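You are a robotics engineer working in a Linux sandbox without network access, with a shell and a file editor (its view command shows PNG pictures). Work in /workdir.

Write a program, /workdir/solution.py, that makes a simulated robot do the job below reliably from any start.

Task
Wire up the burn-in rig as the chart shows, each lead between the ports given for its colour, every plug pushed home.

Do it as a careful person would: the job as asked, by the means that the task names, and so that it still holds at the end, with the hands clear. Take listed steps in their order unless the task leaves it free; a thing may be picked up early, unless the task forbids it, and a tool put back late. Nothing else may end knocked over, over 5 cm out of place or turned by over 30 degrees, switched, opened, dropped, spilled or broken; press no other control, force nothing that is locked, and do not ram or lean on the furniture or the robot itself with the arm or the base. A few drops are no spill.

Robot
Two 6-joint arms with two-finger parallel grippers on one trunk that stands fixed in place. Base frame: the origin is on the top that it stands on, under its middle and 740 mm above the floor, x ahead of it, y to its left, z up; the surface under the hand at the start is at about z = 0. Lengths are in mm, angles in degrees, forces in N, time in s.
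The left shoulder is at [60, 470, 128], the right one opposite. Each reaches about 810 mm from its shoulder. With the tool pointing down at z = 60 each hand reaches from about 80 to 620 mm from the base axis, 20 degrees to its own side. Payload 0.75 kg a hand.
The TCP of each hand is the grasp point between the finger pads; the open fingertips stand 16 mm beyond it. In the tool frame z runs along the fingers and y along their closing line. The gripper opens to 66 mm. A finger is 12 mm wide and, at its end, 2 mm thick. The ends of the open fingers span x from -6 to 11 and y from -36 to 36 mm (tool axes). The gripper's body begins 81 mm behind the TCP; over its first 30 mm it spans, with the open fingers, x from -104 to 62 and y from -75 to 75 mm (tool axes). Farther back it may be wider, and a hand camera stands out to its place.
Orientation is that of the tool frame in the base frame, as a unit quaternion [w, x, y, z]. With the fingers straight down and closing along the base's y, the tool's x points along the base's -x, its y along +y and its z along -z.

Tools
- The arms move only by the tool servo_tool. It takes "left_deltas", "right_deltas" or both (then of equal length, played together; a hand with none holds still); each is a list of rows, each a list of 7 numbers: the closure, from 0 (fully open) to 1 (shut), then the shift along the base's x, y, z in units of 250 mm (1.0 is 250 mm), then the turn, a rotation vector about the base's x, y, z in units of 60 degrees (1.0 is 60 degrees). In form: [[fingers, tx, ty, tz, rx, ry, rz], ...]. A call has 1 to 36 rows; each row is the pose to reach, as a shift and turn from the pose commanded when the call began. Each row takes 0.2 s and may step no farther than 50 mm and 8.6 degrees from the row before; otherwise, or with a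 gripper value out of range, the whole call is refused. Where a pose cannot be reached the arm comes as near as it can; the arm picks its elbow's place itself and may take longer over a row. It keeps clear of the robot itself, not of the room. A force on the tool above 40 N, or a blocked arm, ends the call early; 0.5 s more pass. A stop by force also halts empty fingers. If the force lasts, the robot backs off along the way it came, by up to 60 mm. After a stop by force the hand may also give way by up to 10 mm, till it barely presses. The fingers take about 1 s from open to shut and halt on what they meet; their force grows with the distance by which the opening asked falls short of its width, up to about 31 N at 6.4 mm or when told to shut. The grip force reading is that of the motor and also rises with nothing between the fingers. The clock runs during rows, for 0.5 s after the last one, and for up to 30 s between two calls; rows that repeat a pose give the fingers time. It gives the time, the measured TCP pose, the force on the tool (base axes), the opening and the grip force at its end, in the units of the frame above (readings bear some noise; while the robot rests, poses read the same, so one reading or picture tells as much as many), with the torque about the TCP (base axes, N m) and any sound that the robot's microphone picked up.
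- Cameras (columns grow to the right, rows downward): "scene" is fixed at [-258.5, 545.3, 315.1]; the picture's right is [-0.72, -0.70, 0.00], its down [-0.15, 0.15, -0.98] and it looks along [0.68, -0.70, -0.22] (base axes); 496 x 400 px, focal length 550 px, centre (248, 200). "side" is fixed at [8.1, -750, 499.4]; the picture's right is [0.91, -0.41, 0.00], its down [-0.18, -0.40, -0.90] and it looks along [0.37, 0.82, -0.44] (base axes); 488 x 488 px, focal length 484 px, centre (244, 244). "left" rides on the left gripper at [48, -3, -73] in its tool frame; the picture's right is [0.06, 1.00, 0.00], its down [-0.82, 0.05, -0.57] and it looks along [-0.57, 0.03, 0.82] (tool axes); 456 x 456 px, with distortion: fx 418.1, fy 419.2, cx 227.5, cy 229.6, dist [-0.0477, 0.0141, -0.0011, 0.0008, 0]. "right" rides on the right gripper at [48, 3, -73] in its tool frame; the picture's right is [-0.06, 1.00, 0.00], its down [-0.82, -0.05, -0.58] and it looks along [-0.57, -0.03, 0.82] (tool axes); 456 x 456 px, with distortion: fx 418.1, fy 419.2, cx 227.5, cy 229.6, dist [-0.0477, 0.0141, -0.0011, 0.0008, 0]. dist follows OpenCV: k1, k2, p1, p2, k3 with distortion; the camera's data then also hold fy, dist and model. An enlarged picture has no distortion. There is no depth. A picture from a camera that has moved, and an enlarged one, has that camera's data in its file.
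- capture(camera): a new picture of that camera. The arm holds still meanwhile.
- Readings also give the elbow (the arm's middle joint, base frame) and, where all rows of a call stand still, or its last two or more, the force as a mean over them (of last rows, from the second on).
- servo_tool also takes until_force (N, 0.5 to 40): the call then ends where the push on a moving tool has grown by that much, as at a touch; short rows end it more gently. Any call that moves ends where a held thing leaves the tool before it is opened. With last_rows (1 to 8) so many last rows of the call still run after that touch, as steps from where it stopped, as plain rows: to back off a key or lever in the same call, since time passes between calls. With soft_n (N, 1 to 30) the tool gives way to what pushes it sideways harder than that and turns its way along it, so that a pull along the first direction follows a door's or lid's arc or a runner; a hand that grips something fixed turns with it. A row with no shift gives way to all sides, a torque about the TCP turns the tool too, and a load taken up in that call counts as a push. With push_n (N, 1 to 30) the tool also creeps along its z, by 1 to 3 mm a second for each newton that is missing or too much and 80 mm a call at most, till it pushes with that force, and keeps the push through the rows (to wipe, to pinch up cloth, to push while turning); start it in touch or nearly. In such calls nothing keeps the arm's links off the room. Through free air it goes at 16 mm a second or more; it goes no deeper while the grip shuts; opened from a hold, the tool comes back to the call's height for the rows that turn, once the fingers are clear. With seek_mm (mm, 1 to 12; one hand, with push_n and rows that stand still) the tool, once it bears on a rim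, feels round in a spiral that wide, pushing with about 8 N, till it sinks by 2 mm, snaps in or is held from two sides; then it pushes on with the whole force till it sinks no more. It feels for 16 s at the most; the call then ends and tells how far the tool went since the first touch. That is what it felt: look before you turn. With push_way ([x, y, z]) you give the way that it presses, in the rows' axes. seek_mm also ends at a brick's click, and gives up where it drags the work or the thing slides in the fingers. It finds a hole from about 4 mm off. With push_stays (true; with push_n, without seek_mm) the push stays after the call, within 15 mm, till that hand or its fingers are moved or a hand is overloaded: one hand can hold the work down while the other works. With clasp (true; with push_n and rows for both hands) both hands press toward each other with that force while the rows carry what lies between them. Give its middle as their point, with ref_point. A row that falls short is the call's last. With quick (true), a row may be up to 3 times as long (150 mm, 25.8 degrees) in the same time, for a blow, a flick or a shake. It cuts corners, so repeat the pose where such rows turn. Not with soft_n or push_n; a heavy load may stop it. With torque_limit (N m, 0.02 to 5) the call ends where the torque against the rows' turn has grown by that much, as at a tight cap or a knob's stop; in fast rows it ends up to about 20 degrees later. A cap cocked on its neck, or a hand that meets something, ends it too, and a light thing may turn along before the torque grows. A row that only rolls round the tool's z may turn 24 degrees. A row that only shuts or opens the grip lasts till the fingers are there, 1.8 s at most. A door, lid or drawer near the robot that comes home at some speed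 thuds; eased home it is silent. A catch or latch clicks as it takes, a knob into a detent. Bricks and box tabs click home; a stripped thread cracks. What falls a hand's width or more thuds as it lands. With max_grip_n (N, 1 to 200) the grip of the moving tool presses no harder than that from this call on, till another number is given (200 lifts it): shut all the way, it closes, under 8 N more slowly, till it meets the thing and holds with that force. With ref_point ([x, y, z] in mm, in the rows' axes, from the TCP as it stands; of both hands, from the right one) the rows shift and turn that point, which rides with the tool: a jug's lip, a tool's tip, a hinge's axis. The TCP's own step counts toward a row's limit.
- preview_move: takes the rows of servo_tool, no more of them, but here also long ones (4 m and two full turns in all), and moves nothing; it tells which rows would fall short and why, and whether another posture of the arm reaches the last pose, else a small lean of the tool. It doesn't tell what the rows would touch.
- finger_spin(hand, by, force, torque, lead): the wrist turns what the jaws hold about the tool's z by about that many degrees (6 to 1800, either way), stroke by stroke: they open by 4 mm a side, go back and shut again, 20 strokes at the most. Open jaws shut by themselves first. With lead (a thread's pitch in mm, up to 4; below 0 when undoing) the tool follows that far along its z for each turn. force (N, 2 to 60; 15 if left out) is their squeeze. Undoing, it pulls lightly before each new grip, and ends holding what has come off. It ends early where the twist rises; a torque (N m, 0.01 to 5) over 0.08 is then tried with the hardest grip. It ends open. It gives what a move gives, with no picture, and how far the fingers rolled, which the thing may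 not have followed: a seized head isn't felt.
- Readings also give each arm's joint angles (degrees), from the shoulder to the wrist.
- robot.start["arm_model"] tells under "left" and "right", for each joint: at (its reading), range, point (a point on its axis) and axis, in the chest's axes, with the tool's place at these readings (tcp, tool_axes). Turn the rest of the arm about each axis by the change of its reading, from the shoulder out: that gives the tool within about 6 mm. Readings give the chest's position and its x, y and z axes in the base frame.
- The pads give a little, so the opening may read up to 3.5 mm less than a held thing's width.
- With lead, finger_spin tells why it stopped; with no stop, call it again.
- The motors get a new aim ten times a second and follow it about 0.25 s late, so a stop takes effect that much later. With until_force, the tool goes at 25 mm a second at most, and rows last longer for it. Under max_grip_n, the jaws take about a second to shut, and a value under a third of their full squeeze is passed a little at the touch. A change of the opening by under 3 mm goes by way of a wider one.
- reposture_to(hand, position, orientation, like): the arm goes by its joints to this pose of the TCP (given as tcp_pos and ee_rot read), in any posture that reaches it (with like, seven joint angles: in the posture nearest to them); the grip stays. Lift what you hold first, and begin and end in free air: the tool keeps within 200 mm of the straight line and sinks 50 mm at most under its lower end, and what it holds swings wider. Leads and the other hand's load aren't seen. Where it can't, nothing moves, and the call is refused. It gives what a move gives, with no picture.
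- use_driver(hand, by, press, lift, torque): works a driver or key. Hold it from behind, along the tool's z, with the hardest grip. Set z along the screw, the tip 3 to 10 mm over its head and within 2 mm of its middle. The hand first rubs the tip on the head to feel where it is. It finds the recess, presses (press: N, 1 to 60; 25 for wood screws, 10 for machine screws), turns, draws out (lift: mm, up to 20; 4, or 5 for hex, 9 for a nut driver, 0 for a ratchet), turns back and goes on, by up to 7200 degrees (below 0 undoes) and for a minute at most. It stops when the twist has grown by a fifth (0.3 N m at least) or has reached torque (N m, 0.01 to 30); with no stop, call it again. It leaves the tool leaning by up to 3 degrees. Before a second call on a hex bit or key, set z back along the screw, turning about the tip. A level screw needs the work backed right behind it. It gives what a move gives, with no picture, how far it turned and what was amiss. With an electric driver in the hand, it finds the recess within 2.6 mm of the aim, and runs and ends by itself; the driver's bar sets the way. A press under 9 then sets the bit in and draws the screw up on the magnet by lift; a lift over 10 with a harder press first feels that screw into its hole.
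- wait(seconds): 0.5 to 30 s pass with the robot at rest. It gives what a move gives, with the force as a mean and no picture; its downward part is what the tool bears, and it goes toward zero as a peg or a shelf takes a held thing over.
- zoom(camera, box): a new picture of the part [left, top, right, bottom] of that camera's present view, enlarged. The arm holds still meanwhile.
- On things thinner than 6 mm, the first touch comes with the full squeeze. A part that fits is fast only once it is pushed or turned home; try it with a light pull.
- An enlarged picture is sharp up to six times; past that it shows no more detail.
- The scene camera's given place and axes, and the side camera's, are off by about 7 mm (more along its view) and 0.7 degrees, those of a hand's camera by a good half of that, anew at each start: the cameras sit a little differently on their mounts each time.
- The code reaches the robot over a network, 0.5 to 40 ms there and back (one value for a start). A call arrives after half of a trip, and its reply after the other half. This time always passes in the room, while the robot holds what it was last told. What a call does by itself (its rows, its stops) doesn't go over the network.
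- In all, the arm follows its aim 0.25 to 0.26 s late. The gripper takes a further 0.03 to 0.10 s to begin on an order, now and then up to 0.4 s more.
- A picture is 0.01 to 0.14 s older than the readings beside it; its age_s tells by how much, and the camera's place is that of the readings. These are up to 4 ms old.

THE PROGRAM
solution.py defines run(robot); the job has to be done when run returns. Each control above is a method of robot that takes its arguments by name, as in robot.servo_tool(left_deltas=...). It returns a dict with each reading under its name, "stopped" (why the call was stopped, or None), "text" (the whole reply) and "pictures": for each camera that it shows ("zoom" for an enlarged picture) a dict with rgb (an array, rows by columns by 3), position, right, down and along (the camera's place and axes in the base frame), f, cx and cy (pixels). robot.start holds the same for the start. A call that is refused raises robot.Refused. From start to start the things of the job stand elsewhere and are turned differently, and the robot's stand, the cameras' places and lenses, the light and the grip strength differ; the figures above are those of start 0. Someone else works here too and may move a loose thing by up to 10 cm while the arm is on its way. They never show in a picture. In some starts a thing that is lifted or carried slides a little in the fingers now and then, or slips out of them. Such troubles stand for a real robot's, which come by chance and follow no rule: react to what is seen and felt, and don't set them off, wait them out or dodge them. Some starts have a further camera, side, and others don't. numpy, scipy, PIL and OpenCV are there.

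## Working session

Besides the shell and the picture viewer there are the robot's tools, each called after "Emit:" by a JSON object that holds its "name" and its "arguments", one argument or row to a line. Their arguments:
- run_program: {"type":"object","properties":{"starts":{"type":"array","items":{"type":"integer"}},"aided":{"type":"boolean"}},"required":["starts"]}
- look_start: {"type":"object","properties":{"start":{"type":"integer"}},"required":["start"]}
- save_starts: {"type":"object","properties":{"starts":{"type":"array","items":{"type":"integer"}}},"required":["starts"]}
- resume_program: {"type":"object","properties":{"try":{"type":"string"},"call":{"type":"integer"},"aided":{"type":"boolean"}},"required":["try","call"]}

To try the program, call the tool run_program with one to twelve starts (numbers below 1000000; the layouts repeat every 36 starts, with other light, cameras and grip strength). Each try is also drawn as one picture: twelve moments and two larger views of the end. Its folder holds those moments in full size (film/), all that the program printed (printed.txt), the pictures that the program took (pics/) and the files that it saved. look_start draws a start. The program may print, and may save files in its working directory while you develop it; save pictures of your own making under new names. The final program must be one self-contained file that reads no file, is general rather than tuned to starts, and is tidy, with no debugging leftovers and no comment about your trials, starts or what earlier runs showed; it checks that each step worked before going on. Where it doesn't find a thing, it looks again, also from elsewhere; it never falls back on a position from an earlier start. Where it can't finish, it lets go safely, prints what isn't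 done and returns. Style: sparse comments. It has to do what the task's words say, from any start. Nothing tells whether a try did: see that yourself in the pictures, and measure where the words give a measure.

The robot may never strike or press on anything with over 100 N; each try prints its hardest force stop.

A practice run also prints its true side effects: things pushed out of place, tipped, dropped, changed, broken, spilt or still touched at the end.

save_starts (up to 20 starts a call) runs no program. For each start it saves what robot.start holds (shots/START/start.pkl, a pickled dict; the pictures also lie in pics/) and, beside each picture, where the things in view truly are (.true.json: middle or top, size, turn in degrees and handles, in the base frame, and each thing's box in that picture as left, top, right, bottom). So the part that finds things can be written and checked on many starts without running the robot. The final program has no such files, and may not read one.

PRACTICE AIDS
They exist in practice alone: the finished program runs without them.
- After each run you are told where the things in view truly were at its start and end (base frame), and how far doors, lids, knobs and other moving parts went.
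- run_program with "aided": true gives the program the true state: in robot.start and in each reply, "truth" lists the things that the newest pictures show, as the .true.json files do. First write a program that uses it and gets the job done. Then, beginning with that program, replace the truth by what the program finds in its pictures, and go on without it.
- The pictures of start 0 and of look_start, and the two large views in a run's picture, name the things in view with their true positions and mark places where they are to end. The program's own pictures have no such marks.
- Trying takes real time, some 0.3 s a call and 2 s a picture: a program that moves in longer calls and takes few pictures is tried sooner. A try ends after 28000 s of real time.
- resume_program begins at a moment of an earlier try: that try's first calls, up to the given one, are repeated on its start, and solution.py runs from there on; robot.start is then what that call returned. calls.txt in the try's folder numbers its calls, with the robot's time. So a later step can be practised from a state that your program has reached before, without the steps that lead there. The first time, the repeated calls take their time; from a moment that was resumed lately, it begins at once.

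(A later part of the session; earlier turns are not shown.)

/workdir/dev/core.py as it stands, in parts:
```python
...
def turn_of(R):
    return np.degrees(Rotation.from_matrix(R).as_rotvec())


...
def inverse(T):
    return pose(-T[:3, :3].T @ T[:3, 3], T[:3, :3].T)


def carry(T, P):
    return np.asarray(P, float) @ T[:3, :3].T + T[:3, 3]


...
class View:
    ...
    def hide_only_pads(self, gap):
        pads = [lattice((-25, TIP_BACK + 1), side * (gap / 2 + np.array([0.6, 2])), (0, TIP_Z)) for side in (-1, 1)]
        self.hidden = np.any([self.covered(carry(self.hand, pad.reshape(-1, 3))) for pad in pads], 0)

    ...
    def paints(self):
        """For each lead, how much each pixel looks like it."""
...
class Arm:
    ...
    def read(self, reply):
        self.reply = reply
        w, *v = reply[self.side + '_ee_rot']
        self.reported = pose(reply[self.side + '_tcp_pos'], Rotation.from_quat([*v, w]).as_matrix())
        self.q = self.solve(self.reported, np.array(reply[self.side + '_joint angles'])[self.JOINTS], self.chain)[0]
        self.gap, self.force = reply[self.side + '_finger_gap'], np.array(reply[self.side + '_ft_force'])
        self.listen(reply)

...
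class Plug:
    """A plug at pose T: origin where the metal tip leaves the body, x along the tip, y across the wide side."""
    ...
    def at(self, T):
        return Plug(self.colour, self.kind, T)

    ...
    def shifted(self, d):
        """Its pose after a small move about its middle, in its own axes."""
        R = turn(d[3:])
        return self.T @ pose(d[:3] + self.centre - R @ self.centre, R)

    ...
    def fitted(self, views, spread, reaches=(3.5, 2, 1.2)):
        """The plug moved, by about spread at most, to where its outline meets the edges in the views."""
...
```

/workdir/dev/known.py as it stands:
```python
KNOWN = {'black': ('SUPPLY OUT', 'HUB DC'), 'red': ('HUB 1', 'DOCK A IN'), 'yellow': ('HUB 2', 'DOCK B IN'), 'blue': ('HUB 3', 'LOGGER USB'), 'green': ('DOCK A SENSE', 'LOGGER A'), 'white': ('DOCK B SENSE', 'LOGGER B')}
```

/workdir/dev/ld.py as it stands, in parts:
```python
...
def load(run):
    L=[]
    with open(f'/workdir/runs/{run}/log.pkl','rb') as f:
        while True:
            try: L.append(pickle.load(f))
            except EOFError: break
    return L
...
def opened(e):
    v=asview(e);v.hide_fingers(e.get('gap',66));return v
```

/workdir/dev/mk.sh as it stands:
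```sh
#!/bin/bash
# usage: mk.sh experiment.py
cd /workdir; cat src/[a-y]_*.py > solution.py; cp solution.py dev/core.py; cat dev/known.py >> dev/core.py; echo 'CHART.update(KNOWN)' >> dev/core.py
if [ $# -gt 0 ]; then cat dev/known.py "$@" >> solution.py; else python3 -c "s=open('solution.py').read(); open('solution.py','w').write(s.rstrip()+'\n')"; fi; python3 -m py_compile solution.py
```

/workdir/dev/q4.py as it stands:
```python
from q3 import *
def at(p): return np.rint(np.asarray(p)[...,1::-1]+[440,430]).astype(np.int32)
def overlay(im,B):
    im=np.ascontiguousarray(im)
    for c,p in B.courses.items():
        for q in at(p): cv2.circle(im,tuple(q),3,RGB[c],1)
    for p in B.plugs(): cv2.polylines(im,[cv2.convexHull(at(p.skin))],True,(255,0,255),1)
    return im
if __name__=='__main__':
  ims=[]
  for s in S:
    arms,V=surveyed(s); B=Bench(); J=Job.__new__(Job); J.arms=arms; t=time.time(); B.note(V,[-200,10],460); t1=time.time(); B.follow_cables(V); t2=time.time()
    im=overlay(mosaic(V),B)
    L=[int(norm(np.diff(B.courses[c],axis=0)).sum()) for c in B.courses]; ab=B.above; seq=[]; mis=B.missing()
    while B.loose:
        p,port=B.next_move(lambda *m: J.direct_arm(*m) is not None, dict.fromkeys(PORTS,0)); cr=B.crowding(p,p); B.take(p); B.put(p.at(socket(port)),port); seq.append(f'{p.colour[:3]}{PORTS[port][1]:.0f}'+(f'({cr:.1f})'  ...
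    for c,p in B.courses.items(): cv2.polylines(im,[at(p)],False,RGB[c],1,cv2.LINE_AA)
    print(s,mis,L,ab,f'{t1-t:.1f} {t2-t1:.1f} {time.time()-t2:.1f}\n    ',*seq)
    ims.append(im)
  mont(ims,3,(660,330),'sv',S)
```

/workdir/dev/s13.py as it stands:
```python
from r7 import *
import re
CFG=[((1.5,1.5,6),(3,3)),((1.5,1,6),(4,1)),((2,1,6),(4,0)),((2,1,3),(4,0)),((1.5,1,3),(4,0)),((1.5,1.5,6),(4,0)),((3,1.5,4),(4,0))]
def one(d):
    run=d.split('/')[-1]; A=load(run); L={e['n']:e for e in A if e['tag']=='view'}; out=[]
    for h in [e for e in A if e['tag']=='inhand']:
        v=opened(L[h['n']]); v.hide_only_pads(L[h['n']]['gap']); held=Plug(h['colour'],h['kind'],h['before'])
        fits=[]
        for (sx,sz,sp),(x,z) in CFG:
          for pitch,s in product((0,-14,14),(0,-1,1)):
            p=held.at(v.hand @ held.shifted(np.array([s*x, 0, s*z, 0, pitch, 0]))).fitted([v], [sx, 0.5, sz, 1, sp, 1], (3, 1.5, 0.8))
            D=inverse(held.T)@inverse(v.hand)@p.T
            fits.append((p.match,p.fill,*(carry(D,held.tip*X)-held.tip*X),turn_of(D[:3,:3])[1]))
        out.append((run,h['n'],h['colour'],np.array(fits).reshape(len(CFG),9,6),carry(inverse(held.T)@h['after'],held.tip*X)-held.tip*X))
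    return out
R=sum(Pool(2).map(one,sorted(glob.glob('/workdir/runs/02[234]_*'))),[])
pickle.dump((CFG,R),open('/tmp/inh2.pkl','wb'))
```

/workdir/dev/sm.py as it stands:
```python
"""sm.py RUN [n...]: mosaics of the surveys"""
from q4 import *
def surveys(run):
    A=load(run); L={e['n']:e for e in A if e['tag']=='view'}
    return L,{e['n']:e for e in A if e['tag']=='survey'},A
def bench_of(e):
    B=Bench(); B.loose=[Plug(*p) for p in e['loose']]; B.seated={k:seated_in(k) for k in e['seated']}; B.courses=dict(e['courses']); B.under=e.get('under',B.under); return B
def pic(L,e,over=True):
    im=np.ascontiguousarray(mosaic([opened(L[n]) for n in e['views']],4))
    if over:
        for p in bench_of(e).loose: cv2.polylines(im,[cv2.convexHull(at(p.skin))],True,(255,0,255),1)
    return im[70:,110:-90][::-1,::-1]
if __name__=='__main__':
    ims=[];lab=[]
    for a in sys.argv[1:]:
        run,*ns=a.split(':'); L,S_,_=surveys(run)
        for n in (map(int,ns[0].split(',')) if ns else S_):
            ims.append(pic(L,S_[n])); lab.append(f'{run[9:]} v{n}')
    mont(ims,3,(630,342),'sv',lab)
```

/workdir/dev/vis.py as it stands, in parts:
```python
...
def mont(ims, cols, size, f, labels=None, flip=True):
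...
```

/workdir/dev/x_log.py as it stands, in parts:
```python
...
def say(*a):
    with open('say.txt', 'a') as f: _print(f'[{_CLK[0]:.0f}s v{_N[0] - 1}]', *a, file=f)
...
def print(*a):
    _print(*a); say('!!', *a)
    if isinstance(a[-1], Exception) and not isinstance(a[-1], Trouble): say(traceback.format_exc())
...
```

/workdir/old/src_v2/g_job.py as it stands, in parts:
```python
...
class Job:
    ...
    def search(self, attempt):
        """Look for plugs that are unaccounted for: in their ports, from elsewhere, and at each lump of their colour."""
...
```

View /workdir/v/sv.png

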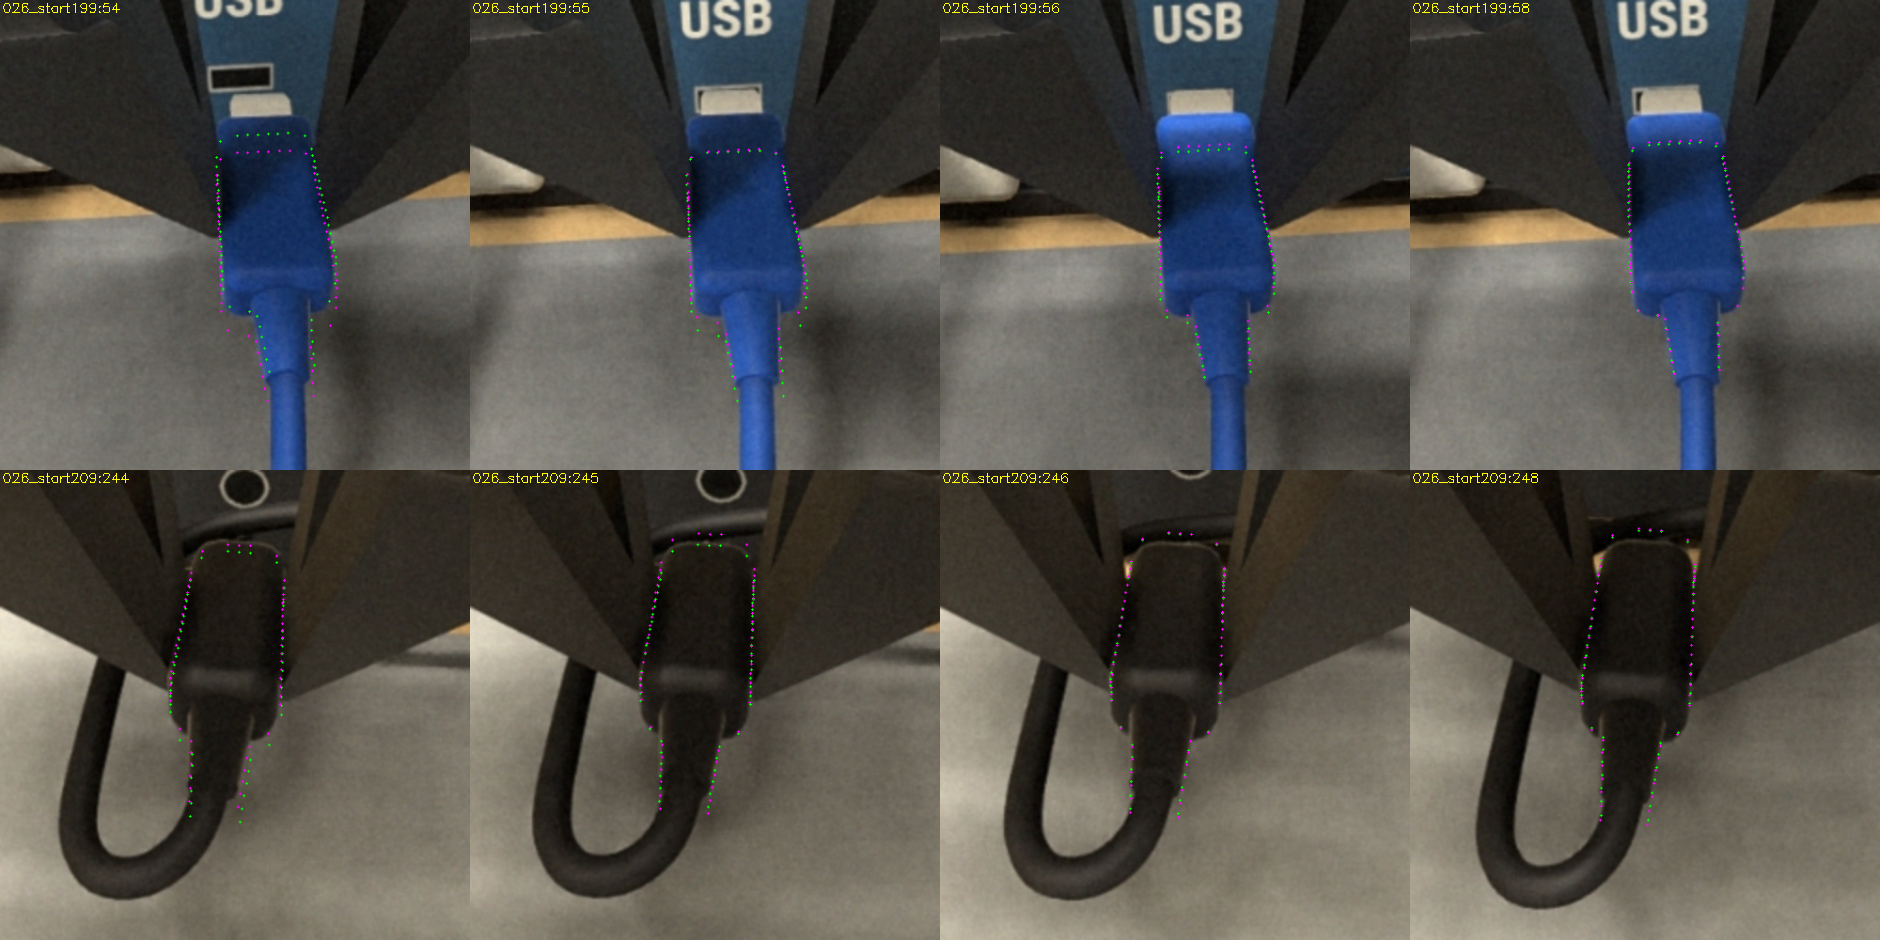

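```bash
cd /workdir/dev; grep "chart" ../runs/026_start189/say.txt | cut -c1-120; python3 - <<'EOF'
from sm import *
L={e['n']:e for e in load('026_start189') if e['tag']=='view'}
mont([L[n]['rgb'] for n in (13,14)],2,700,'sv',['13','14'])
EOF
```

```text
[40s v12] chart whi:DOCK B SENSE:1.25/0.13 gre:DOCK A SENSE:1.08/0.11 bla:HUB DC:1.61/1.45
[42s v13] chart whi:DOCK B SENSE:1.17/0.14 gre:DOCK A SENSE:1.02/0.11 blu:LOGGER USB:1.58/1.51 yel:DOCK B IN:1.24/0.14 r
[49s v14] chart whi:LOGGER B:1.65/1.04 gre:LOGGER A:1.72/1.32 blu:HUB 3:1.59/0.26 yel:HUB 2:1.71/0.50 red:HUB 1:1.58/0.4
```

View /workdir/v/sv.png

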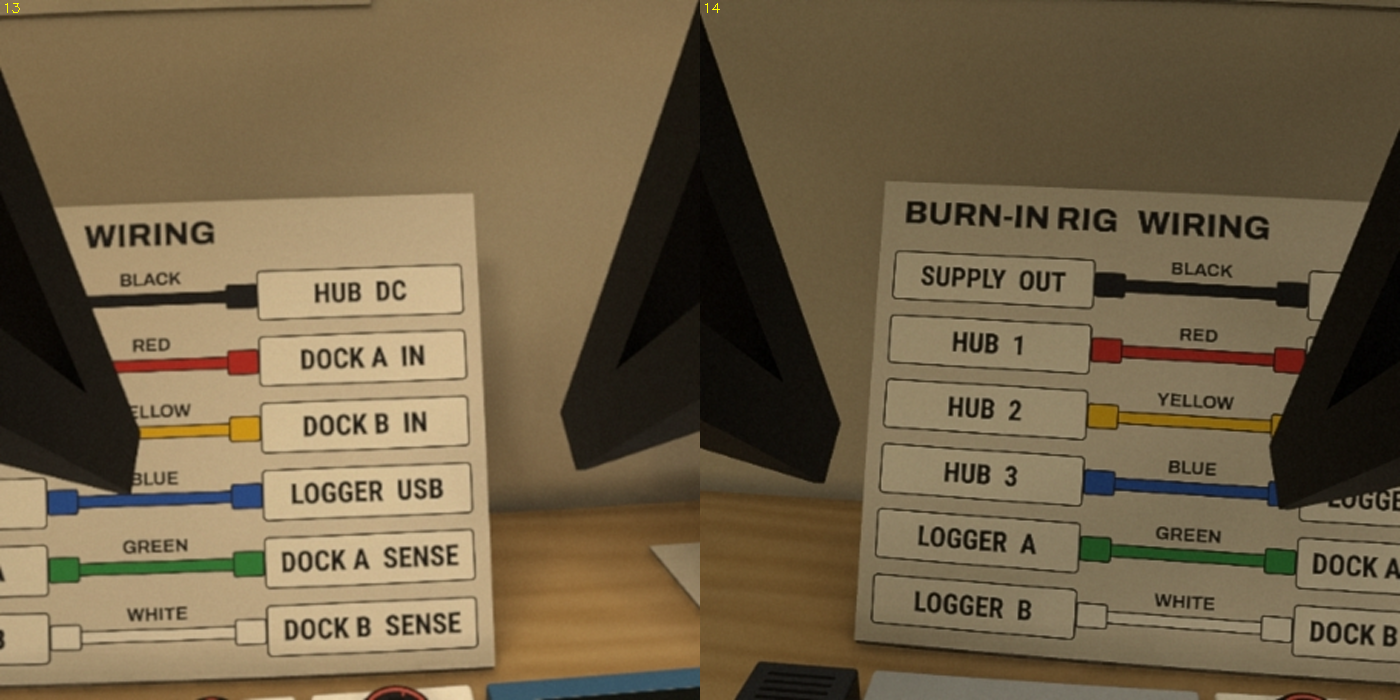

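```bash
cd /workdir; cat src/b_view.py | sed -n 1,110p; sed -n 108,125p src/d_plug.py
```

```text
class View:
    """A picture with the pose T of its camera."""

    def __init__(self, picture):
        self.rgb = picture['rgb'].astype(np.float32)
        self.grey = cv2.GaussianBlur(self.rgb[..., :2].mean(2), (0, 0), 0.6)
        self.size = np.array(self.grey.shape[::-1])
        self.f = np.array([picture['f'], picture.get('fy', picture['f'])])
        self.c = np.array([picture['cx'], picture['cy']]) - 0.5
        self.dist = np.array(picture.get('dist', np.zeros(5)), float)
        axes = np.array([picture['right'], picture['down'], picture['along']]).T
        self.reported = pose(picture['position'], Rotation.from_matrix(axes).as_matrix())
        self.T = self.reported
        self.fingers = self.hidden = np.zeros(self.grey.shape, bool)

    def px(self, P, T=None):
        T = self.T if T is None else T
        c = (np.asarray(P, float) - T[:3, 3]) @ T[:3, :3]
        z = np.maximum(c[..., 2], 1)
        x, y = np.clip(c[..., 0] / z, -2, 2), np.clip(c[..., 1] / z, -2, 2)
        k1, k2, p1, p2 = self.dist[:4]
        r = x * x + y * y
        g = 1 + k1 * r + k2 * r * r + 2 * (p1 * y + p2 * x)
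        return np.stack([x * g + p2 * r, y * g + p1 * r], -1) * self.f + self.c

    def shows(self, uv):
        k = np.rint(uv).astype(int)
        inside = ((k >= 1) & (k < self.size - 1)).all(-1)
        k = np.clip(k, 0, self.size - 1)
        return inside & ~self.hidden[k[..., 1], k[..., 0]]

    def merit(self, P):
        """How well it shows some points on the bench: the nearer and the steeper, the better."""
        ray = self.T[:3, 3] - P
        return self.shows(self.px(P)) * 300 * ray[..., 2] / norm(ray) ** 2

    def covered(self, P, margin=0):
        """The pixels behind the convex hull of some points."""
        mask = np.zeros(self.grey.shape, np.uint8)
        hull = cv2.convexHull(np.rint(self.px(P)).astype(np.int32))
        cv2.fillConvexPoly(mask, hull, 1)
        cv2.polylines(mask, [hull], True, 1, 1 + 2 * int(margin))
        return mask > 0

    def finger(self, side, gap, margin=0):
        points = [[x, side * (gap / 2 + y), TIP_Z - d] for d in (0, 70) for y in (0, 0.4 + THICKENING * d)
                  for x in (TIP_FRONT - WIDENING * d, TIP_BACK + WIDENING * d)]
        return self.covered(carry(self.hand, points), margin)

    def hide_fingers(self, gap):
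        self.fingers = self.hidden = self.finger(-1, gap, 5) | self.finger(1, gap, 5)

    def hide_only_pads(self, gap):
        pads = [lattice((-25, TIP_BACK + 1), side * (gap / 2 + np.array([0.6, 2])), (0, TIP_Z)) for side in (-1, 1)]
        self.hidden = np.any([self.covered(carry(self.hand, pad.reshape(-1, 3))) for pad in pads], 0)

    def without(self, plugs):
        """The same picture with these plugs blanked out."""
        view = copy(self)
        view.hidden = np.any([self.hidden, *(self.covered(plug.skin, 1) for plug in plugs)], 0)
        return view

    @cached_property
    def balanced(self):
        """The picture in units of the mat's grey."""
        uv = self.px(MAT)
        uv = uv[self.shows(uv) & (sample(self.fingers.astype(np.float32), uv) == 0)]
        seen = sample(self.rgb, uv) if len(uv) > 30 else self.rgb[~self.fingers]
        grey = seen[np.ptp(seen, axis=1) <= np.percentile(np.ptp(seen, axis=1), 70)]
        return self.rgb / np.maximum(np.percentile(grey, 60, axis=0), 10).astype(np.float32)

    @cached_property
    def paints(self):
        """For each lead, how much each pixel looks like it."""
        image = cv2.GaussianBlur(self.balanced, (0, 0), 0.7)
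        r, g, b = cv2.split(image)
        top, low = image.max(2), image.min(2)
        tint = (top - low) / (top + 0.3)
        mat = ((tint < 0.1) & (abs(g - 1) < 0.4) & ~self.hidden).astype(np.float32)
        light = (cv2.blur(g * mat, (91, 91)) + 0.02) / (cv2.blur(mat, (91, 91)) + 0.02)

        def over(p, q):
            return (p - q) / (p + q + 0.3)

        black, shiny = (ramp(top / light, *limits) * ramp(tint, 0.3, 0.2) * ~self.fingers
                        for limits in ((0.6, 0.4), (0.76, 0.62)))
        return {'black': np.maximum(black, shiny * cv2.morphologyEx(black, cv2.MORPH_CLOSE, np.ones((19, 19)))),
                'red': ramp(over(r, g), 0.17, 0.35) * ramp(over(r, g) - over(g, b), -0.05, 0.1),
                'yellow': ramp(over(g, b), 0.23, 0.43) * ramp(over(r, g), -0.08, 0),
                'blue': ramp(over(b, g), 0.08, 0.24),
                'green': ramp(over(g, np.maximum(r, b)), 0.05, 0.2),
                'white': ramp(low / light, 1.15, 1.45) * ramp(tint, 0.27, 0.19)}

    @cached_property
    def bare(self):
        """How much each pixel shows no lead at all."""
        return 1 - np.max(list(self.paints.values()), 0)

    @cached_property
    def contrasts(self):
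        """For each lead, a picture that falls off at the outline of its plugs."""
        return {**self.paints, 'black': -np.log(cv2.GaussianBlur(self.grey, (0, 0), 0.8) + 8),
                'white': 1.5 * cv2.GaussianBlur(self.balanced.min(2), (0, 0), 0.8)}


def sample(image, uv):
    uv = np.asarray(uv, np.float32)
    flat = uv.reshape(-1, 2)
    sheet = np.resize(flat, (len(flat) // 1000 + 1, 1000, 2))
    values = cv2.remap(image, sheet, None, cv2.INTER_LINEAR, borderMode=cv2.BORDER_REPLICATE)
    def filled(self, views):
        """How well its body and its boot show in its colour, where nothing else is in front."""
        body = self.centre + self.core * lattice(np.linspace(-1, 1, 9), *[(-1, 0, 1)] * 2).reshape(-1, 3)
        boot = -X * np.arange(self.length + 2, self.length + BOOT + 4)[:, None]
        shares = []
        for P in (carry(self.T, body), carry(self.T, boot)):
            own, bare, shown = sum(np.array([sample(v.paints[self.colour], v.px(P)), sample(v.bare, v.px(P)),
                                             np.ones(len(P))]) @ v.shows(v.px(P)) for v in views)
            shares.append((own / max(own + bare, 0.7 * shown, 0.7 * len(P)), 1 - bare / max(shown, 1)))
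        return min(shares[0][0], 1.3 * shares[1][1])

    @property
    def score(self):
        return self.match * self.fill - 0.06 * abs(self.T[2, 1]) * ('usb' in self.kind)


def seated_in(port):
    plug = Plug(next(c for c in COLOURS if port in CHART[c]), PORTS[port][0], socket(port))
```

```bash
cd /workdir; python3 - <<'EOF'
import glob,re,collections
for pat in ('02[234]','026'):
    C=collections.defaultdict(list)
    for f in sorted(glob.glob(f'runs/{pat}_*/say.txt')):
        n=0
        for l in open(f):
            if 'push failed' in l: n+=1
            m=re.search(r'SEATED (.*) \d+$',l)
            if m: C[m[1]].append(n); n=0
    print(pat,{k:[x for x in v if x] for k,v in C.items()},sum(map(len,C.values())))
EOF
cat dev/s10.py; cat dev/s11.py; ls runs/026_start189 runs/026_start189/film; ls runs/026_start189/pics | tail -5
```

```text
02[234] {'SUPPLY OUT': [2], 'HUB DC': [1], 'LOGGER B': [], 'DOCK B SENSE': [1], 'LOGGER A': [1], 'DOCK A SENSE': [1, 2], 'HUB 1': [], 'DOCK A IN': [1, 2, 2], 'HUB 2': [1, 1], 'DOCK B IN': [1], 'HUB 3': [2, 2, 1, 3, 1], 'LOGGER USB': [1, 5, 1]} 439
026 {'HUB 1': [], 'DOCK A IN': [], 'HUB 3': [1, 1], 'LOGGER USB': [5], 'DOCK B SENSE': [1], 'LOGGER B': [1], 'LOGGER A': [], 'DOCK A SENSE': [], 'HUB 2': [], 'DOCK B IN': [], 'SUPPLY OUT': [5], 'HUB DC': []} 147
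from r7 import *
ims=[];lab=[]
for a in sys.argv[1:]:
    run,port=a.split(':'); A=load(run); L={e['n']:e for e in A if e['tag']=='view'}
    e=[e for e in A if e['tag']=='check' and e['port']==port][-1]; views=[opened(L[n]) for n in e['views']]
    home=seated_in(port)
    guesses = (home.at(home.T @ pose(x * X, turn(Z * yaw))) for x in (0, -6) for yaw in (0, -12, 12, -22, 22))
    plug = max((guess.fitted(views, [2, 0.5, 0.2, 3, 4, 5]) for guess in guesses), key=lambda p: p.score)
    print(a,between(home.T,plug.T).round(2),plug.score)
    for v in views:
        c=v.px(home.middle); k=4.5
        M=np.array([[k,0,235-k*c[0]],[0,k,235-k*c[1]]]); im=cv2.warpAffine((v.rgb/255)**.6*300,M,(470,470),flags=cv2.INTER_CUBIC).clip(0,255).astype(np.uint8)
        for p,col in((home,(0,255,0)),(plug,(255,0,255))):
            P,_=p.outline(carry(inverse(p.T),v.T[:3,3]),2.)
            for q in v.px(carry(p.T,P))*k+M[:,2]: cv2.circle(im,(int(q[0]),int(q[1])),1,col,-1)
        ims.append(im); lab.append(a)
mont(ims,4,470,'sv',lab)
from r7 import *
def one(d):
    run=d.split('/')[-1]; A=load(run); L={e['n']:e for e in A if e['tag']=='view'}; row=[]
    for port in PORTS:
        e=[e for e in A if e['tag']=='check' and e['port']==port][-1]; views=[opened(L[n]) for n in e['views']]
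        home=seated_in(port)
        guesses = (home.at(home.T @ pose(x * X, turn(Z * yaw))) for x in (0, -6) for yaw in (0, -12, 12, -22, 22))
        plug = max((guess.fitted(views, [2, 0.5, 0.2, 3, 4, 5]) for guess in guesses), key=lambda p: p.score)
        for v in views:
            T=v.T; m,_=locate(v,(4,3))
            if len(m)<5: v.T=T
        p2=plug.fitted(views, [2, 0.5, 0.2, 3, 4, 5])
        row.append([*between(home.T,plug.T),plug.score,p2.T[0,3]])
    return run,np.array(row)
R=Pool(2).map(one,sorted(glob.glob('/workdir/runs/02[234]_*')))
pickle.dump(R,open('/tmp/chk.pkl','wb'))
np.set_printoptions(linewidth=200,suppress=True,precision=1,floatmode='fixed',sign=' ')
for r,a in R: print(f'{r:13}',a[:,0],a[:,5].round().astype(int))
A=np.array([a for _,a in R]); print(np.median(A[:,:,0],0), A[:,:,0].std(0)); print(np.median(A[:,:,7],0), A[:,:,7].std(0))
runs/026_start189:
calls.txt
film
film.png
log.pkl
pics
printed.txt
say.txt
solution.py

runs/026_start189/film:
00_0s.png
01_36s.png
02_98s.png
03_125s.png
04_193s.png
05_271s.png
06_382s.png
07_535s.png
08_745s.png
09_876s.png
10_1024s.png
11_1193s.png
760_left.png
762_left.json
762_left.png
764_left.json
764_left.png
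```

```bash
cd /workdir; dev/mk.sh; cd dev; cat > s15.py <<'EOF'
from r7 import *
import re
ims=[];lab=[]
for f in sorted(glob.glob('/workdir/runs/02[2346]_*/say.txt')):
    L=open(f).read().splitlines()
    for i,l in enumerate(L):
        if 'NOT SEATED LOGGER USB' in l:
            n=int(re.search(r'v(\d+)',l)[1]); run=f.split('/')[-2]; print(run,n)
            V={e['n']:e for e in load(run) if e['tag']=='view'}
            for k in (n-4,n):
                v=opened(V[k]); im=cv2.GaussianBlur(v.balanced,(0,0),.7); r,g,b=cv2.split(im)
                crop=lambda a: cv2.resize(np.ascontiguousarray(a[20:270,103:353]).clip(0,255).astype(np.uint8),None,fx=2,fy=2)
                g3=lambda a: crop(np.dstack([a]*3)*255)
                ims+=[crop(v.rgb*1.5),g3(v.paints['blue']),g3(2*(b-g)/(b+g+.3)),g3(2*(b-g)/(b+g+.03))]; lab+=[f'{run}:{k}','paint','over','ratio']
mont(ims,4,350,'sv',lab)
EOF
python3 s15.py
```

```text
023_start128 198
026_start199 58
```

View /workdir/v/sv.png

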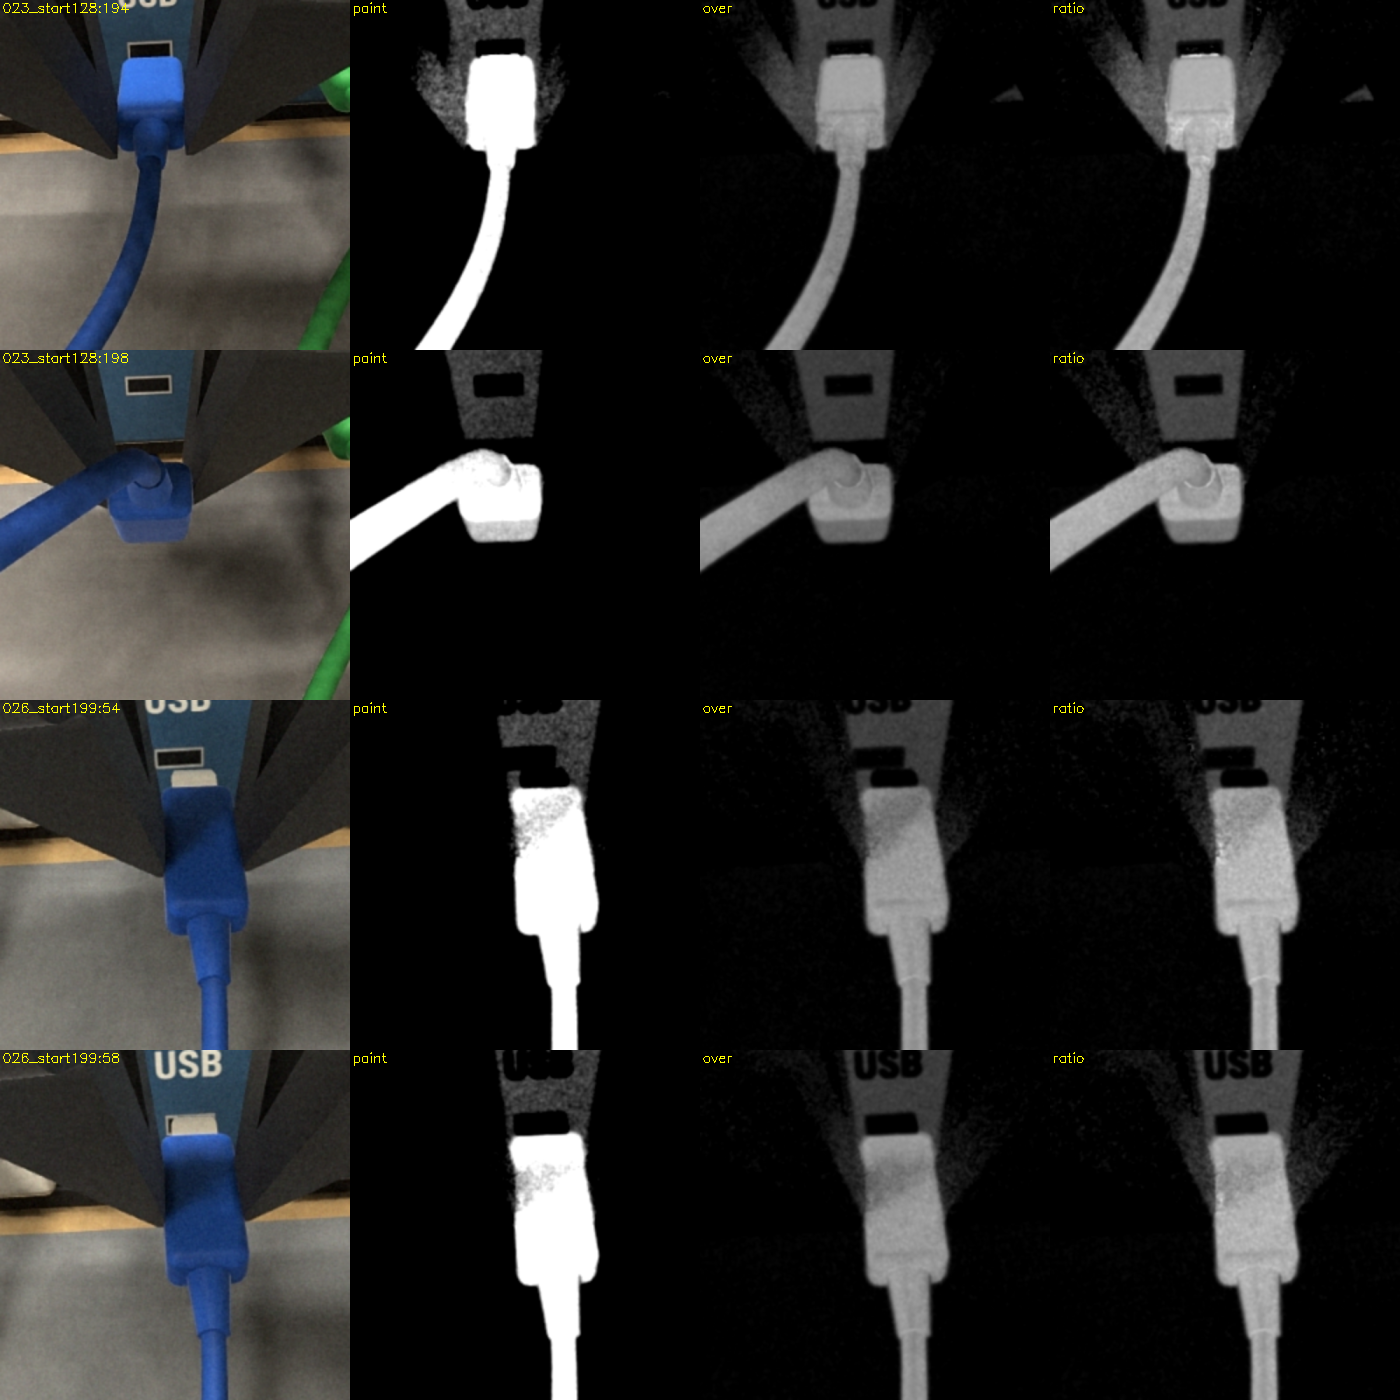

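```bash
cd /workdir/dev; cat > s16.py <<'EOF'
from r7 import *
np.set_printoptions(linewidth=200,suppress=True,precision=2)
A=load('026_start199'); L={e['n']:e for e in A if e['tag']=='view'}; H={e['n']:e for e in A if e['tag']=='inhand'}
for n in (54,55):
    h=H[n]; v=opened(L[n]); v.hide_only_pads(L[n]['gap']); held=Plug(h['colour'],h['kind'],h['before'])
    for pitch,s,z in product((0,-14,14),(0,-1,1),(0,3)):
        p=held.at(v.hand @ held.shifted(np.array([s*4, 0, s+z, 0, pitch, 0]))).fitted([v], [1.5, 0.5, 1, 1, 6, 1], (3, 1.5, 0.8))
        D=inverse(held.T)@inverse(v.hand)@p.T
        print(n,pitch,s,z,np.array((p.match,p.fill,*(carry(D,held.tip*X)-held.tip*X),turn_of(D[:3,:3])[1])))
EOF
python3 s16.py; awk '{t=substr($1,2)+0} t>=262 && t<=300' ../runs/026_start199/say.txt | cut -c1-200
```

```text
54 0 0 0 [  0.99   0.97   0.27  -0.07   4.04 -10.13]
54 0 0 3 [ 0.85  0.97 -0.51 -0.    3.41 -2.61]
54 0 -1 0 [ 0.86  0.98 -2.73  0.05 -0.93 -0.14]
54 0 -1 3 [ 0.98  0.97 -2.13  0.16  5.15 -7.37]
54 0 1 0 [ 0.78  0.95  3.03 -0.18  0.83 -0.95]
54 0 1 3 [0.08 0.92 4.07 0.01 3.94 0.24]
54 -14 0 0 [  0.99   0.97  -0.01  -0.03   5.16 -14.96]
54 -14 0 3 [  0.98   0.97  -1.33   0.05   5.41 -11.15]
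54 -14 -1 0 [  0.61   0.93  -3.98  -0.03   4.75 -16.34]
54 -14 -1 3 [  0.98   0.97  -2.46   0.14   6.25 -11.75]
54 -14 1 0 [  0.99   0.97   0.82  -0.13   4.53 -14.49]
54 -14 1 3 [  0.41   0.9    2.77  -0.09   8.03 -13.29]
54 14 0 0 [ 0.83  0.98 -1.06 -0.06 -3.56  8.76]
54 14 0 3 [0.65 0.95 0.41 0.12 1.14 6.34]
54 14 -1 0 [ 0.87  0.99 -3.18 -0.08 -6.18 15.1 ]
54 14 -1 3 [ 0.76  0.98 -3.85  0.18 -1.97 10.53]
54 14 1 0 [ 0.48  0.95  3.81 -0.01 -1.21  7.37]
54 14 1 3 [ 0.37  0.94  2.44 -0.02 -1.87 15.92]
55 0 0 0 [ 0.81  0.98  1.18 -0.17 -1.46  4.44]
55 0 0 3 [ 0.98  0.96  0.88  0.03  6.59 -8.86]
55 0 -1 0 [ 0.53  0.92 -3.08 -0.17  0.11 -2.46]
55 0 -1 3 [ 0.59  0.95 -3.92 -0.25  1.89 -0.29]
55 0 1 0 [ 0.85  0.96  4.35 -0.26  3.97 -6.87]
55 0 1 3 [ 0.86  0.96  3.11 -0.08  3.84 -0.77]
55 -14 0 0 [  0.99   0.97   2.03  -0.18   7.05 -16.34]
55 -14 0 3 [  0.98   0.96   0.85  -0.     7.37 -12.63]
55 -14 -1 0 [  0.48   0.85  -4.6   -0.21   3.51 -13.75]
55 -14 -1 3 [  0.55   0.93  -3.65  -0.15   7.99 -16.26]
55 -14 1 0 [  0.99   0.97   2.75  -0.24   6.71 -16.89]
55 -14 1 3 [  0.98   0.96   1.67  -0.09   6.86 -12.87]
55 14 0 0 [ 0.83  0.98  0.8  -0.03 -3.03  9.76]
55 14 0 3 [ 0.64  0.98 -0.83  0.06 -1.47 11.86]
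55 14 -1 0 [ 0.5   0.96 -3.27 -0.28 -4.05  9.2 ]
55 14 -1 3 [ 0.58  0.99 -2.94  0.26 -2.87 14.9 ]
55 14 1 0 [ 0.75  0.97  3.29 -0.16 -2.69 10.2 ]
55 14 1 3 [ 0.59  0.94  4.19 -0.01  1.32  8.83]
[272s v49]   press 3.0 [-5.   0.7  1.4  0.2  0.9 -0.4] [-10.7  -8.6   0.4]
[273s v49]   text None ['heard: snap']
[273s v49]   press 6.0 [-0.1  0.1  1.4  0.5  1.   0.1] [-10.   -3.7  -1.2]
[275s v49]   press 9.0 [-0.   0.2  1.4  0.5  1.2 -0.2] [-20.2  -8.9   3.4]
[275s v49]   aims 6 [8.1 7.1 8.7 6.6 7.5 5.6] 
[275s v49]   SEATED HUB 3 3
[278s v49] PLAN bluc(-116,-117,-46,m0.00) LOGGER USB  outlook 2.9 real 598
[289s v52]   seen right blue usb-c [-107.8, -110.7, 4.5] y-46 r1 p0 m0.99 f1.00
[296s v53]   pick tilt 25 yaw -46 low 0.8 gap 25.0 run 0 back 23.5 cost 0.3 harm 0.0
[299s v53]   down [-110.3 -108.1   19. ] [ 0.  -0.2 -0.4 -0.2  0.1 -0.3] [-0.8  0.7  3.5]
[300s v53]   grip 11.5 13.8 5.0 low 0.2
```

```bash
cd /workdir/dev; sed -e 's/^CFG=.*/CFG=[((1.5,1,6),(4,1))]/' -e 's/02\[234\]/02[2346]/' -e 's/inh2/inh3/' s13.py > s17.py; time python3 s17.py; cat > s18.py <<'EOF'
import pickle, numpy as np, re, glob
np.set_printoptions(linewidth=220,suppress=True,precision=1)
C,R=pickle.load(open('/tmp/inh3.pkl','rb'))
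fin={}
for f in glob.glob('/workdir/runs/02[2346]_*/say.txt'):
    L=[l for l in open(f).read().splitlines() if ' aims ' not in l]
    for i,l in enumerate(L):
        if '   SEATED' in l:
            m=re.search(r'v(\d+)\]   press [\d.]+ \[([^\]]*)\]',L[i-1]); fin[f.split('/')[-2],int(m[1])]=np.array(m[2].split(),float)[:3]-[.3,0,0]
pen=lambda f: abs(f[:,[2,4,5]])@[.02,.05,.015]
M={'now':lambda f:f[:,0]-pen(f),'half':lambda f:f[:,0]-pen(f)/2,'third':lambda f:f[:,0]-pen(f)/3,'sq':lambda f:f[:,0]**2-pen(f),'cube':lambda f:f[:,0]**3-pen(f),'p4':lambda f:f[:,0]**4-pen(f),'p6':lambda f:f[:,0]**6-pen(f),
 'mix':lambda f:f[:,0]+f[:,0]**8/2-pen(f),'bonus':lambda f:f[:,0]+.25*(np.arange(9)==0)}
for k,m in M.items():
    pick=lambda f:f[m(f).argmax()]
    E=np.array([pick(f[0])[2:5]-(u-fin[r,n]) for r,n,_,f,u in R if (r,n) in fin])
    print(k,len(E),E.mean(0).round(2).tolist(),E.std(0).round(2).tolist(),(abs(E[:,0])>2.5).sum(),(abs(E[:,2])>2).sum(),'unsure',sum(pick(f[0])[0]<.45 or pick(f[0])[1]<.8 and c!='white' for r,n,c,f,u in R))
for r,n,c,f,u in R:
    f=f[0]; P=np.array([f[M[k](f).argmax()] for k in ('now','third','cube','mix','bonus')])
    if np.ptp(P[:,2:5],axis=0).max()>1.5: print(r[-8:],n,c,*[f'{p[[2,4]]}{p[0]:.2f}' for p in P],'true',(u-fin[r,n])[::2] if (r,n) in fin else None)
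EOF
python3 s18.py
```

```text
now 576 [-0.01, 0.03, 0.05] [0.76, 0.35, 0.53] 5 2 unsure 7
half 576 [-0.0, 0.03, 0.03] [0.77, 0.35, 0.67] 5 4 unsure 6
third 576 [-0.01, 0.03, 0.05] [0.85, 0.35, 0.78] 8 8 unsure 5
sq 576 [0.0, 0.03, 0.03] [0.76, 0.35, 0.53] 4 2 unsure 7
cube 576 [0.01, 0.03, 0.02] [0.75, 0.35, 0.54] 4 2 unsure 9
p4 576 [-0.0, 0.03, 0.0] [0.77, 0.35, 0.64] 5 3 unsure 9
p6 576 [-0.0, 0.03, 0.01] [0.75, 0.35, 0.53] 4 2 unsure 9
mix 576 [0.01, 0.03, 0.02] [0.76, 0.35, 0.54] 4 2 unsure 7
bonus 576 [-0.05, 0.03, 0.02] [0.75, 0.35, 0.66] 5 2 unsure 6
_start18 180 white [-3.4  0.1]0.80 [-3.4  0.1]0.80 [-3.4  0.1]0.80 [-3.4  0.1]0.80 [-1.6 -1.6]0.60 true [-3.5 -0.3]
_start23 188 black [ 2.5 -0.4]0.64 [ 2.5 -0.4]0.64 [ 2.5 -0.4]0.64 [ 2.5 -0.4]0.64 [ 0.8 -0.6]0.54 true [ 1.1 -0.2]
_start25 139 black [-4.4 -1.4]0.93 [-4.4 -1.4]0.93 [-4.4 -1.4]0.93 [-4.4 -1.4]0.93 [1.1 1.5]0.71 true None
_start25 154 black [5. 3.]0.61 [5. 3.]0.61 [-3.5  0. ]0.40 [5. 3.]0.61 [5. 3.]0.61 true None
_start25 168 black [3.3 0. ]0.55 [3.3 0. ]0.55 [3.3 0. ]0.55 [3.3 0. ]0.55 [1.6 1.7]0.50 true [1.7 1. ]
start111 123 black [-0.6 -0.1]0.80 [-2.9  2.5]0.92 [-2.9  2.5]0.92 [-2.9  2.5]0.92 [-0.6 -0.1]0.80 true None
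start111 124 black [-0.7  0.8]0.80 [-2.2  2. ]0.89 [-2.2  2. ]0.89 [-2.2  2. ]0.89 [-0.7  0.8]0.80 true [-4.3  2.6]
start111 132 black [3.  0.4]0.41 [-0.5  4.9]0.58 [3.  0.4]0.41 [3.  0.4]0.41 [1.2 1.4]0.43 true None
start111 230 yellow [-2.  -1.2]0.86 [-1.1 -2.8]0.98 [-1.1 -2.8]0.98 [-1.1 -2.8]0.98 [-1.1 -2.8]0.98 true None
start128 65 black [3.7 1.1]0.67 [3.7 1.1]0.67 [3.7 1.1]0.67 [3.7 1.1]0.67 [1.8 2.9]0.58 true [2.  1.8]
start128 194 blue [3.9 0.8]0.65 [4.  1.1]0.68 [3.9 0.8]0.65 [3.9 0.8]0.65 [1.6 2. ]0.53 true None
start128 198 blue [0.1 0.7]0.58 [4.1 5.1]0.79 [0.1 0.7]0.58 [0.1 0.7]0.58 [0.1 0.7]0.58 true None
start128 212 blue [0.2 0.6]0.76 [2.1 0.3]0.82 [2.1 0.3]0.82 [2.1 0.3]0.82 [0.2 0.6]0.76 true [0.8 0.3]
start128 226 white [ 0.7 -0.4]0.64 [2.4 1.5]0.73 [2.4 1.5]0.73 [2.4 1.5]0.73 [1.1 1. ]0.64 true [1.9 0.7]
start128 234 white [0.4 0.4]0.59 [-2.1  3.8]0.70 [0.4 0.4]0.59 [0.4 0.4]0.59 [0.4 0.4]0.59 true [1.  0.2]
start138 151 green [-3.9 -0.8]0.83 [-3.9 -0.8]0.83 [-3.9 -0.8]0.83 [-3.9 -0.8]0.83 [-2.3 -3.9]0.68 true [-2.3 -5. ]
start138 234 black [ 0.5 -0.8]0.59 [ 1.5 -2.9]0.68 [ 0.5 -0.8]0.59 [ 0.5 -0.8]0.59 [ 0.5 -0.8]0.59 true [ 0.8 -1.5]
start139 189 white [-0.1  0.2]0.69 [-2.1  3.3]0.80 [-0.1  0.2]0.69 [-0.1  0.2]0.69 [-0.1  0.2]0.69 true [ 0.4 -0.5]
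start141 92 red [-2.2  1.9]0.94 [-2.2  1.9]0.94 [-2.2  1.9]0.94 [-2.2  1.9]0.94 [-1. -1.]0.70 true [-2.3 -1.6]
start142 82 white [0.6 0.8]0.71 [-0.8  5. ]0.87 [0.6 0.8]0.71 [0.6 0.8]0.71 [0.6 0.8]0.71 true [1.2 0.3]
start143 179 blue [0.5 0.3]0.75 [2.3 3.2]0.86 [0.5 0.3]0.75 [0.5 0.3]0.75 [0.5 0.3]0.75 true [1.2 0.3]
start144 108 white [ 0.8 -0.1]0.64 [2.5 1.9]0.73 [ 0.8 -0.1]0.64 [ 0.8 -0.1]0.64 [1.3 1.3]0.66 true [1.9 0.5]
start144 130 green [-3.9 -1.7]0.98 [-3.9 -1.7]0.98 [-3.9 -1.7]0.98 [-3.9 -1.7]0.98 [-2.6 -3.9]0.85 true None
start147 191 black [3.9 1.4]0.79 [3.9 1.4]0.79 [3.9 1.4]0.79 [3.9 1.4]0.79 [2.3 2.8]0.71 true [2.4 2.7]
start149 180 green [-1.1  0.8]0.82 [-0.2 -2.1]0.87 [-0.2 -2.1]0.87 [-0.2 -2.1]0.87 [-0.2 -2.1]0.87 true [-0.  -1.2]
start153 159 black [3.3 0.9]0.52 [3.3 0.9]0.52 [3.3 0.9]0.52 [3.3 0.9]0.52 [1.4 1.8]0.52 true None
start164 152 green [1.5 0.8]0.62 [3.  1.4]0.69 [1.5 0.8]0.62 [1.5 0.8]0.62 [1.5 0.8]0.62 true [1.5 0.6]
start164 209 blue [3.6 0.5]0.72 [3.6 0.5]0.72 [3.6 0.5]0.72 [3.6 0.5]0.72 [1.6 1.6]0.55 true None
start195 75 white [-3.4  2.3]0.61 [-3.4  2.3]0.61 [-0.1 -0.3]0.37 [-3.4  2.3]0.61 [-4.5  5.3]0.66 true None
start195 76 white [ 0.3 -0.2]0.48 [-4.1  6.1]0.81 [ 0.3 -0.2]0.48 [ 0.3 -0.2]0.48 [-4.1  6.1]0.81 true [ 3.5 -1.4]
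start199 54 blue [-2.7 -0.9]0.86 [0.3 4. ]0.99 [0.3 4. ]0.99 [0.3 4. ]0.99 [0.3 4. ]0.99 true None
start199 55 blue [ 1.2 -1.5]0.81 [2.  7.1]0.99 [ 1.2 -1.5]0.81 [2.  7.1]0.99 [ 1.2 -1.5]0.81 true None
start199 56 blue [1.  0.3]0.60 [0.6 8.6]0.95 [1.  0.3]0.60 [1.  0.3]0.60 [0.6 8.6]0.95 true None
start199 57 blue [0.3 0.3]0.60 [-0.1  8.3]1.00 [-0.1  8.3]1.00 [-0.1  8.3]1.00 [-0.1  8.3]1.00 true None
start199 58 blue [0.4 0.4]0.64 [-0.1  8. ]0.97 [0.4 0.4]0.64 [-0.1  8. ]0.97 [-0.1  8. ]0.97 true None
start200 184 blue [3.  0.3]0.69 [3.  0.3]0.69 [3.  0.3]0.69 [3.  0.3]0.69 [1.5 0.8]0.65 true [ 3. -0.]
start205 212 green [-2.5  0.1]0.65 [-2.5  0.1]0.65 [-2.5  0.1]0.65 [-2.5  0.1]0.65 [-0.7 -0.5]0.55 true [-1.1  0.3]
start209 75 red [0.1 0.3]0.11 [4.1 7.9]0.47 [0.1 0.3]0.11 [0.1 0.3]0.11 [4.1 7.9]0.47 true None
start209 89 red [3.3 0.7]0.59 [-1.7 -8.3]0.92 [0.7 1.1]0.54 [3.3 0.7]0.59 [-1.7 -8.3]0.92 true [0.9 0.1]
real	0m50.532s
user	1m28.646s
sys	0m5.788s
```

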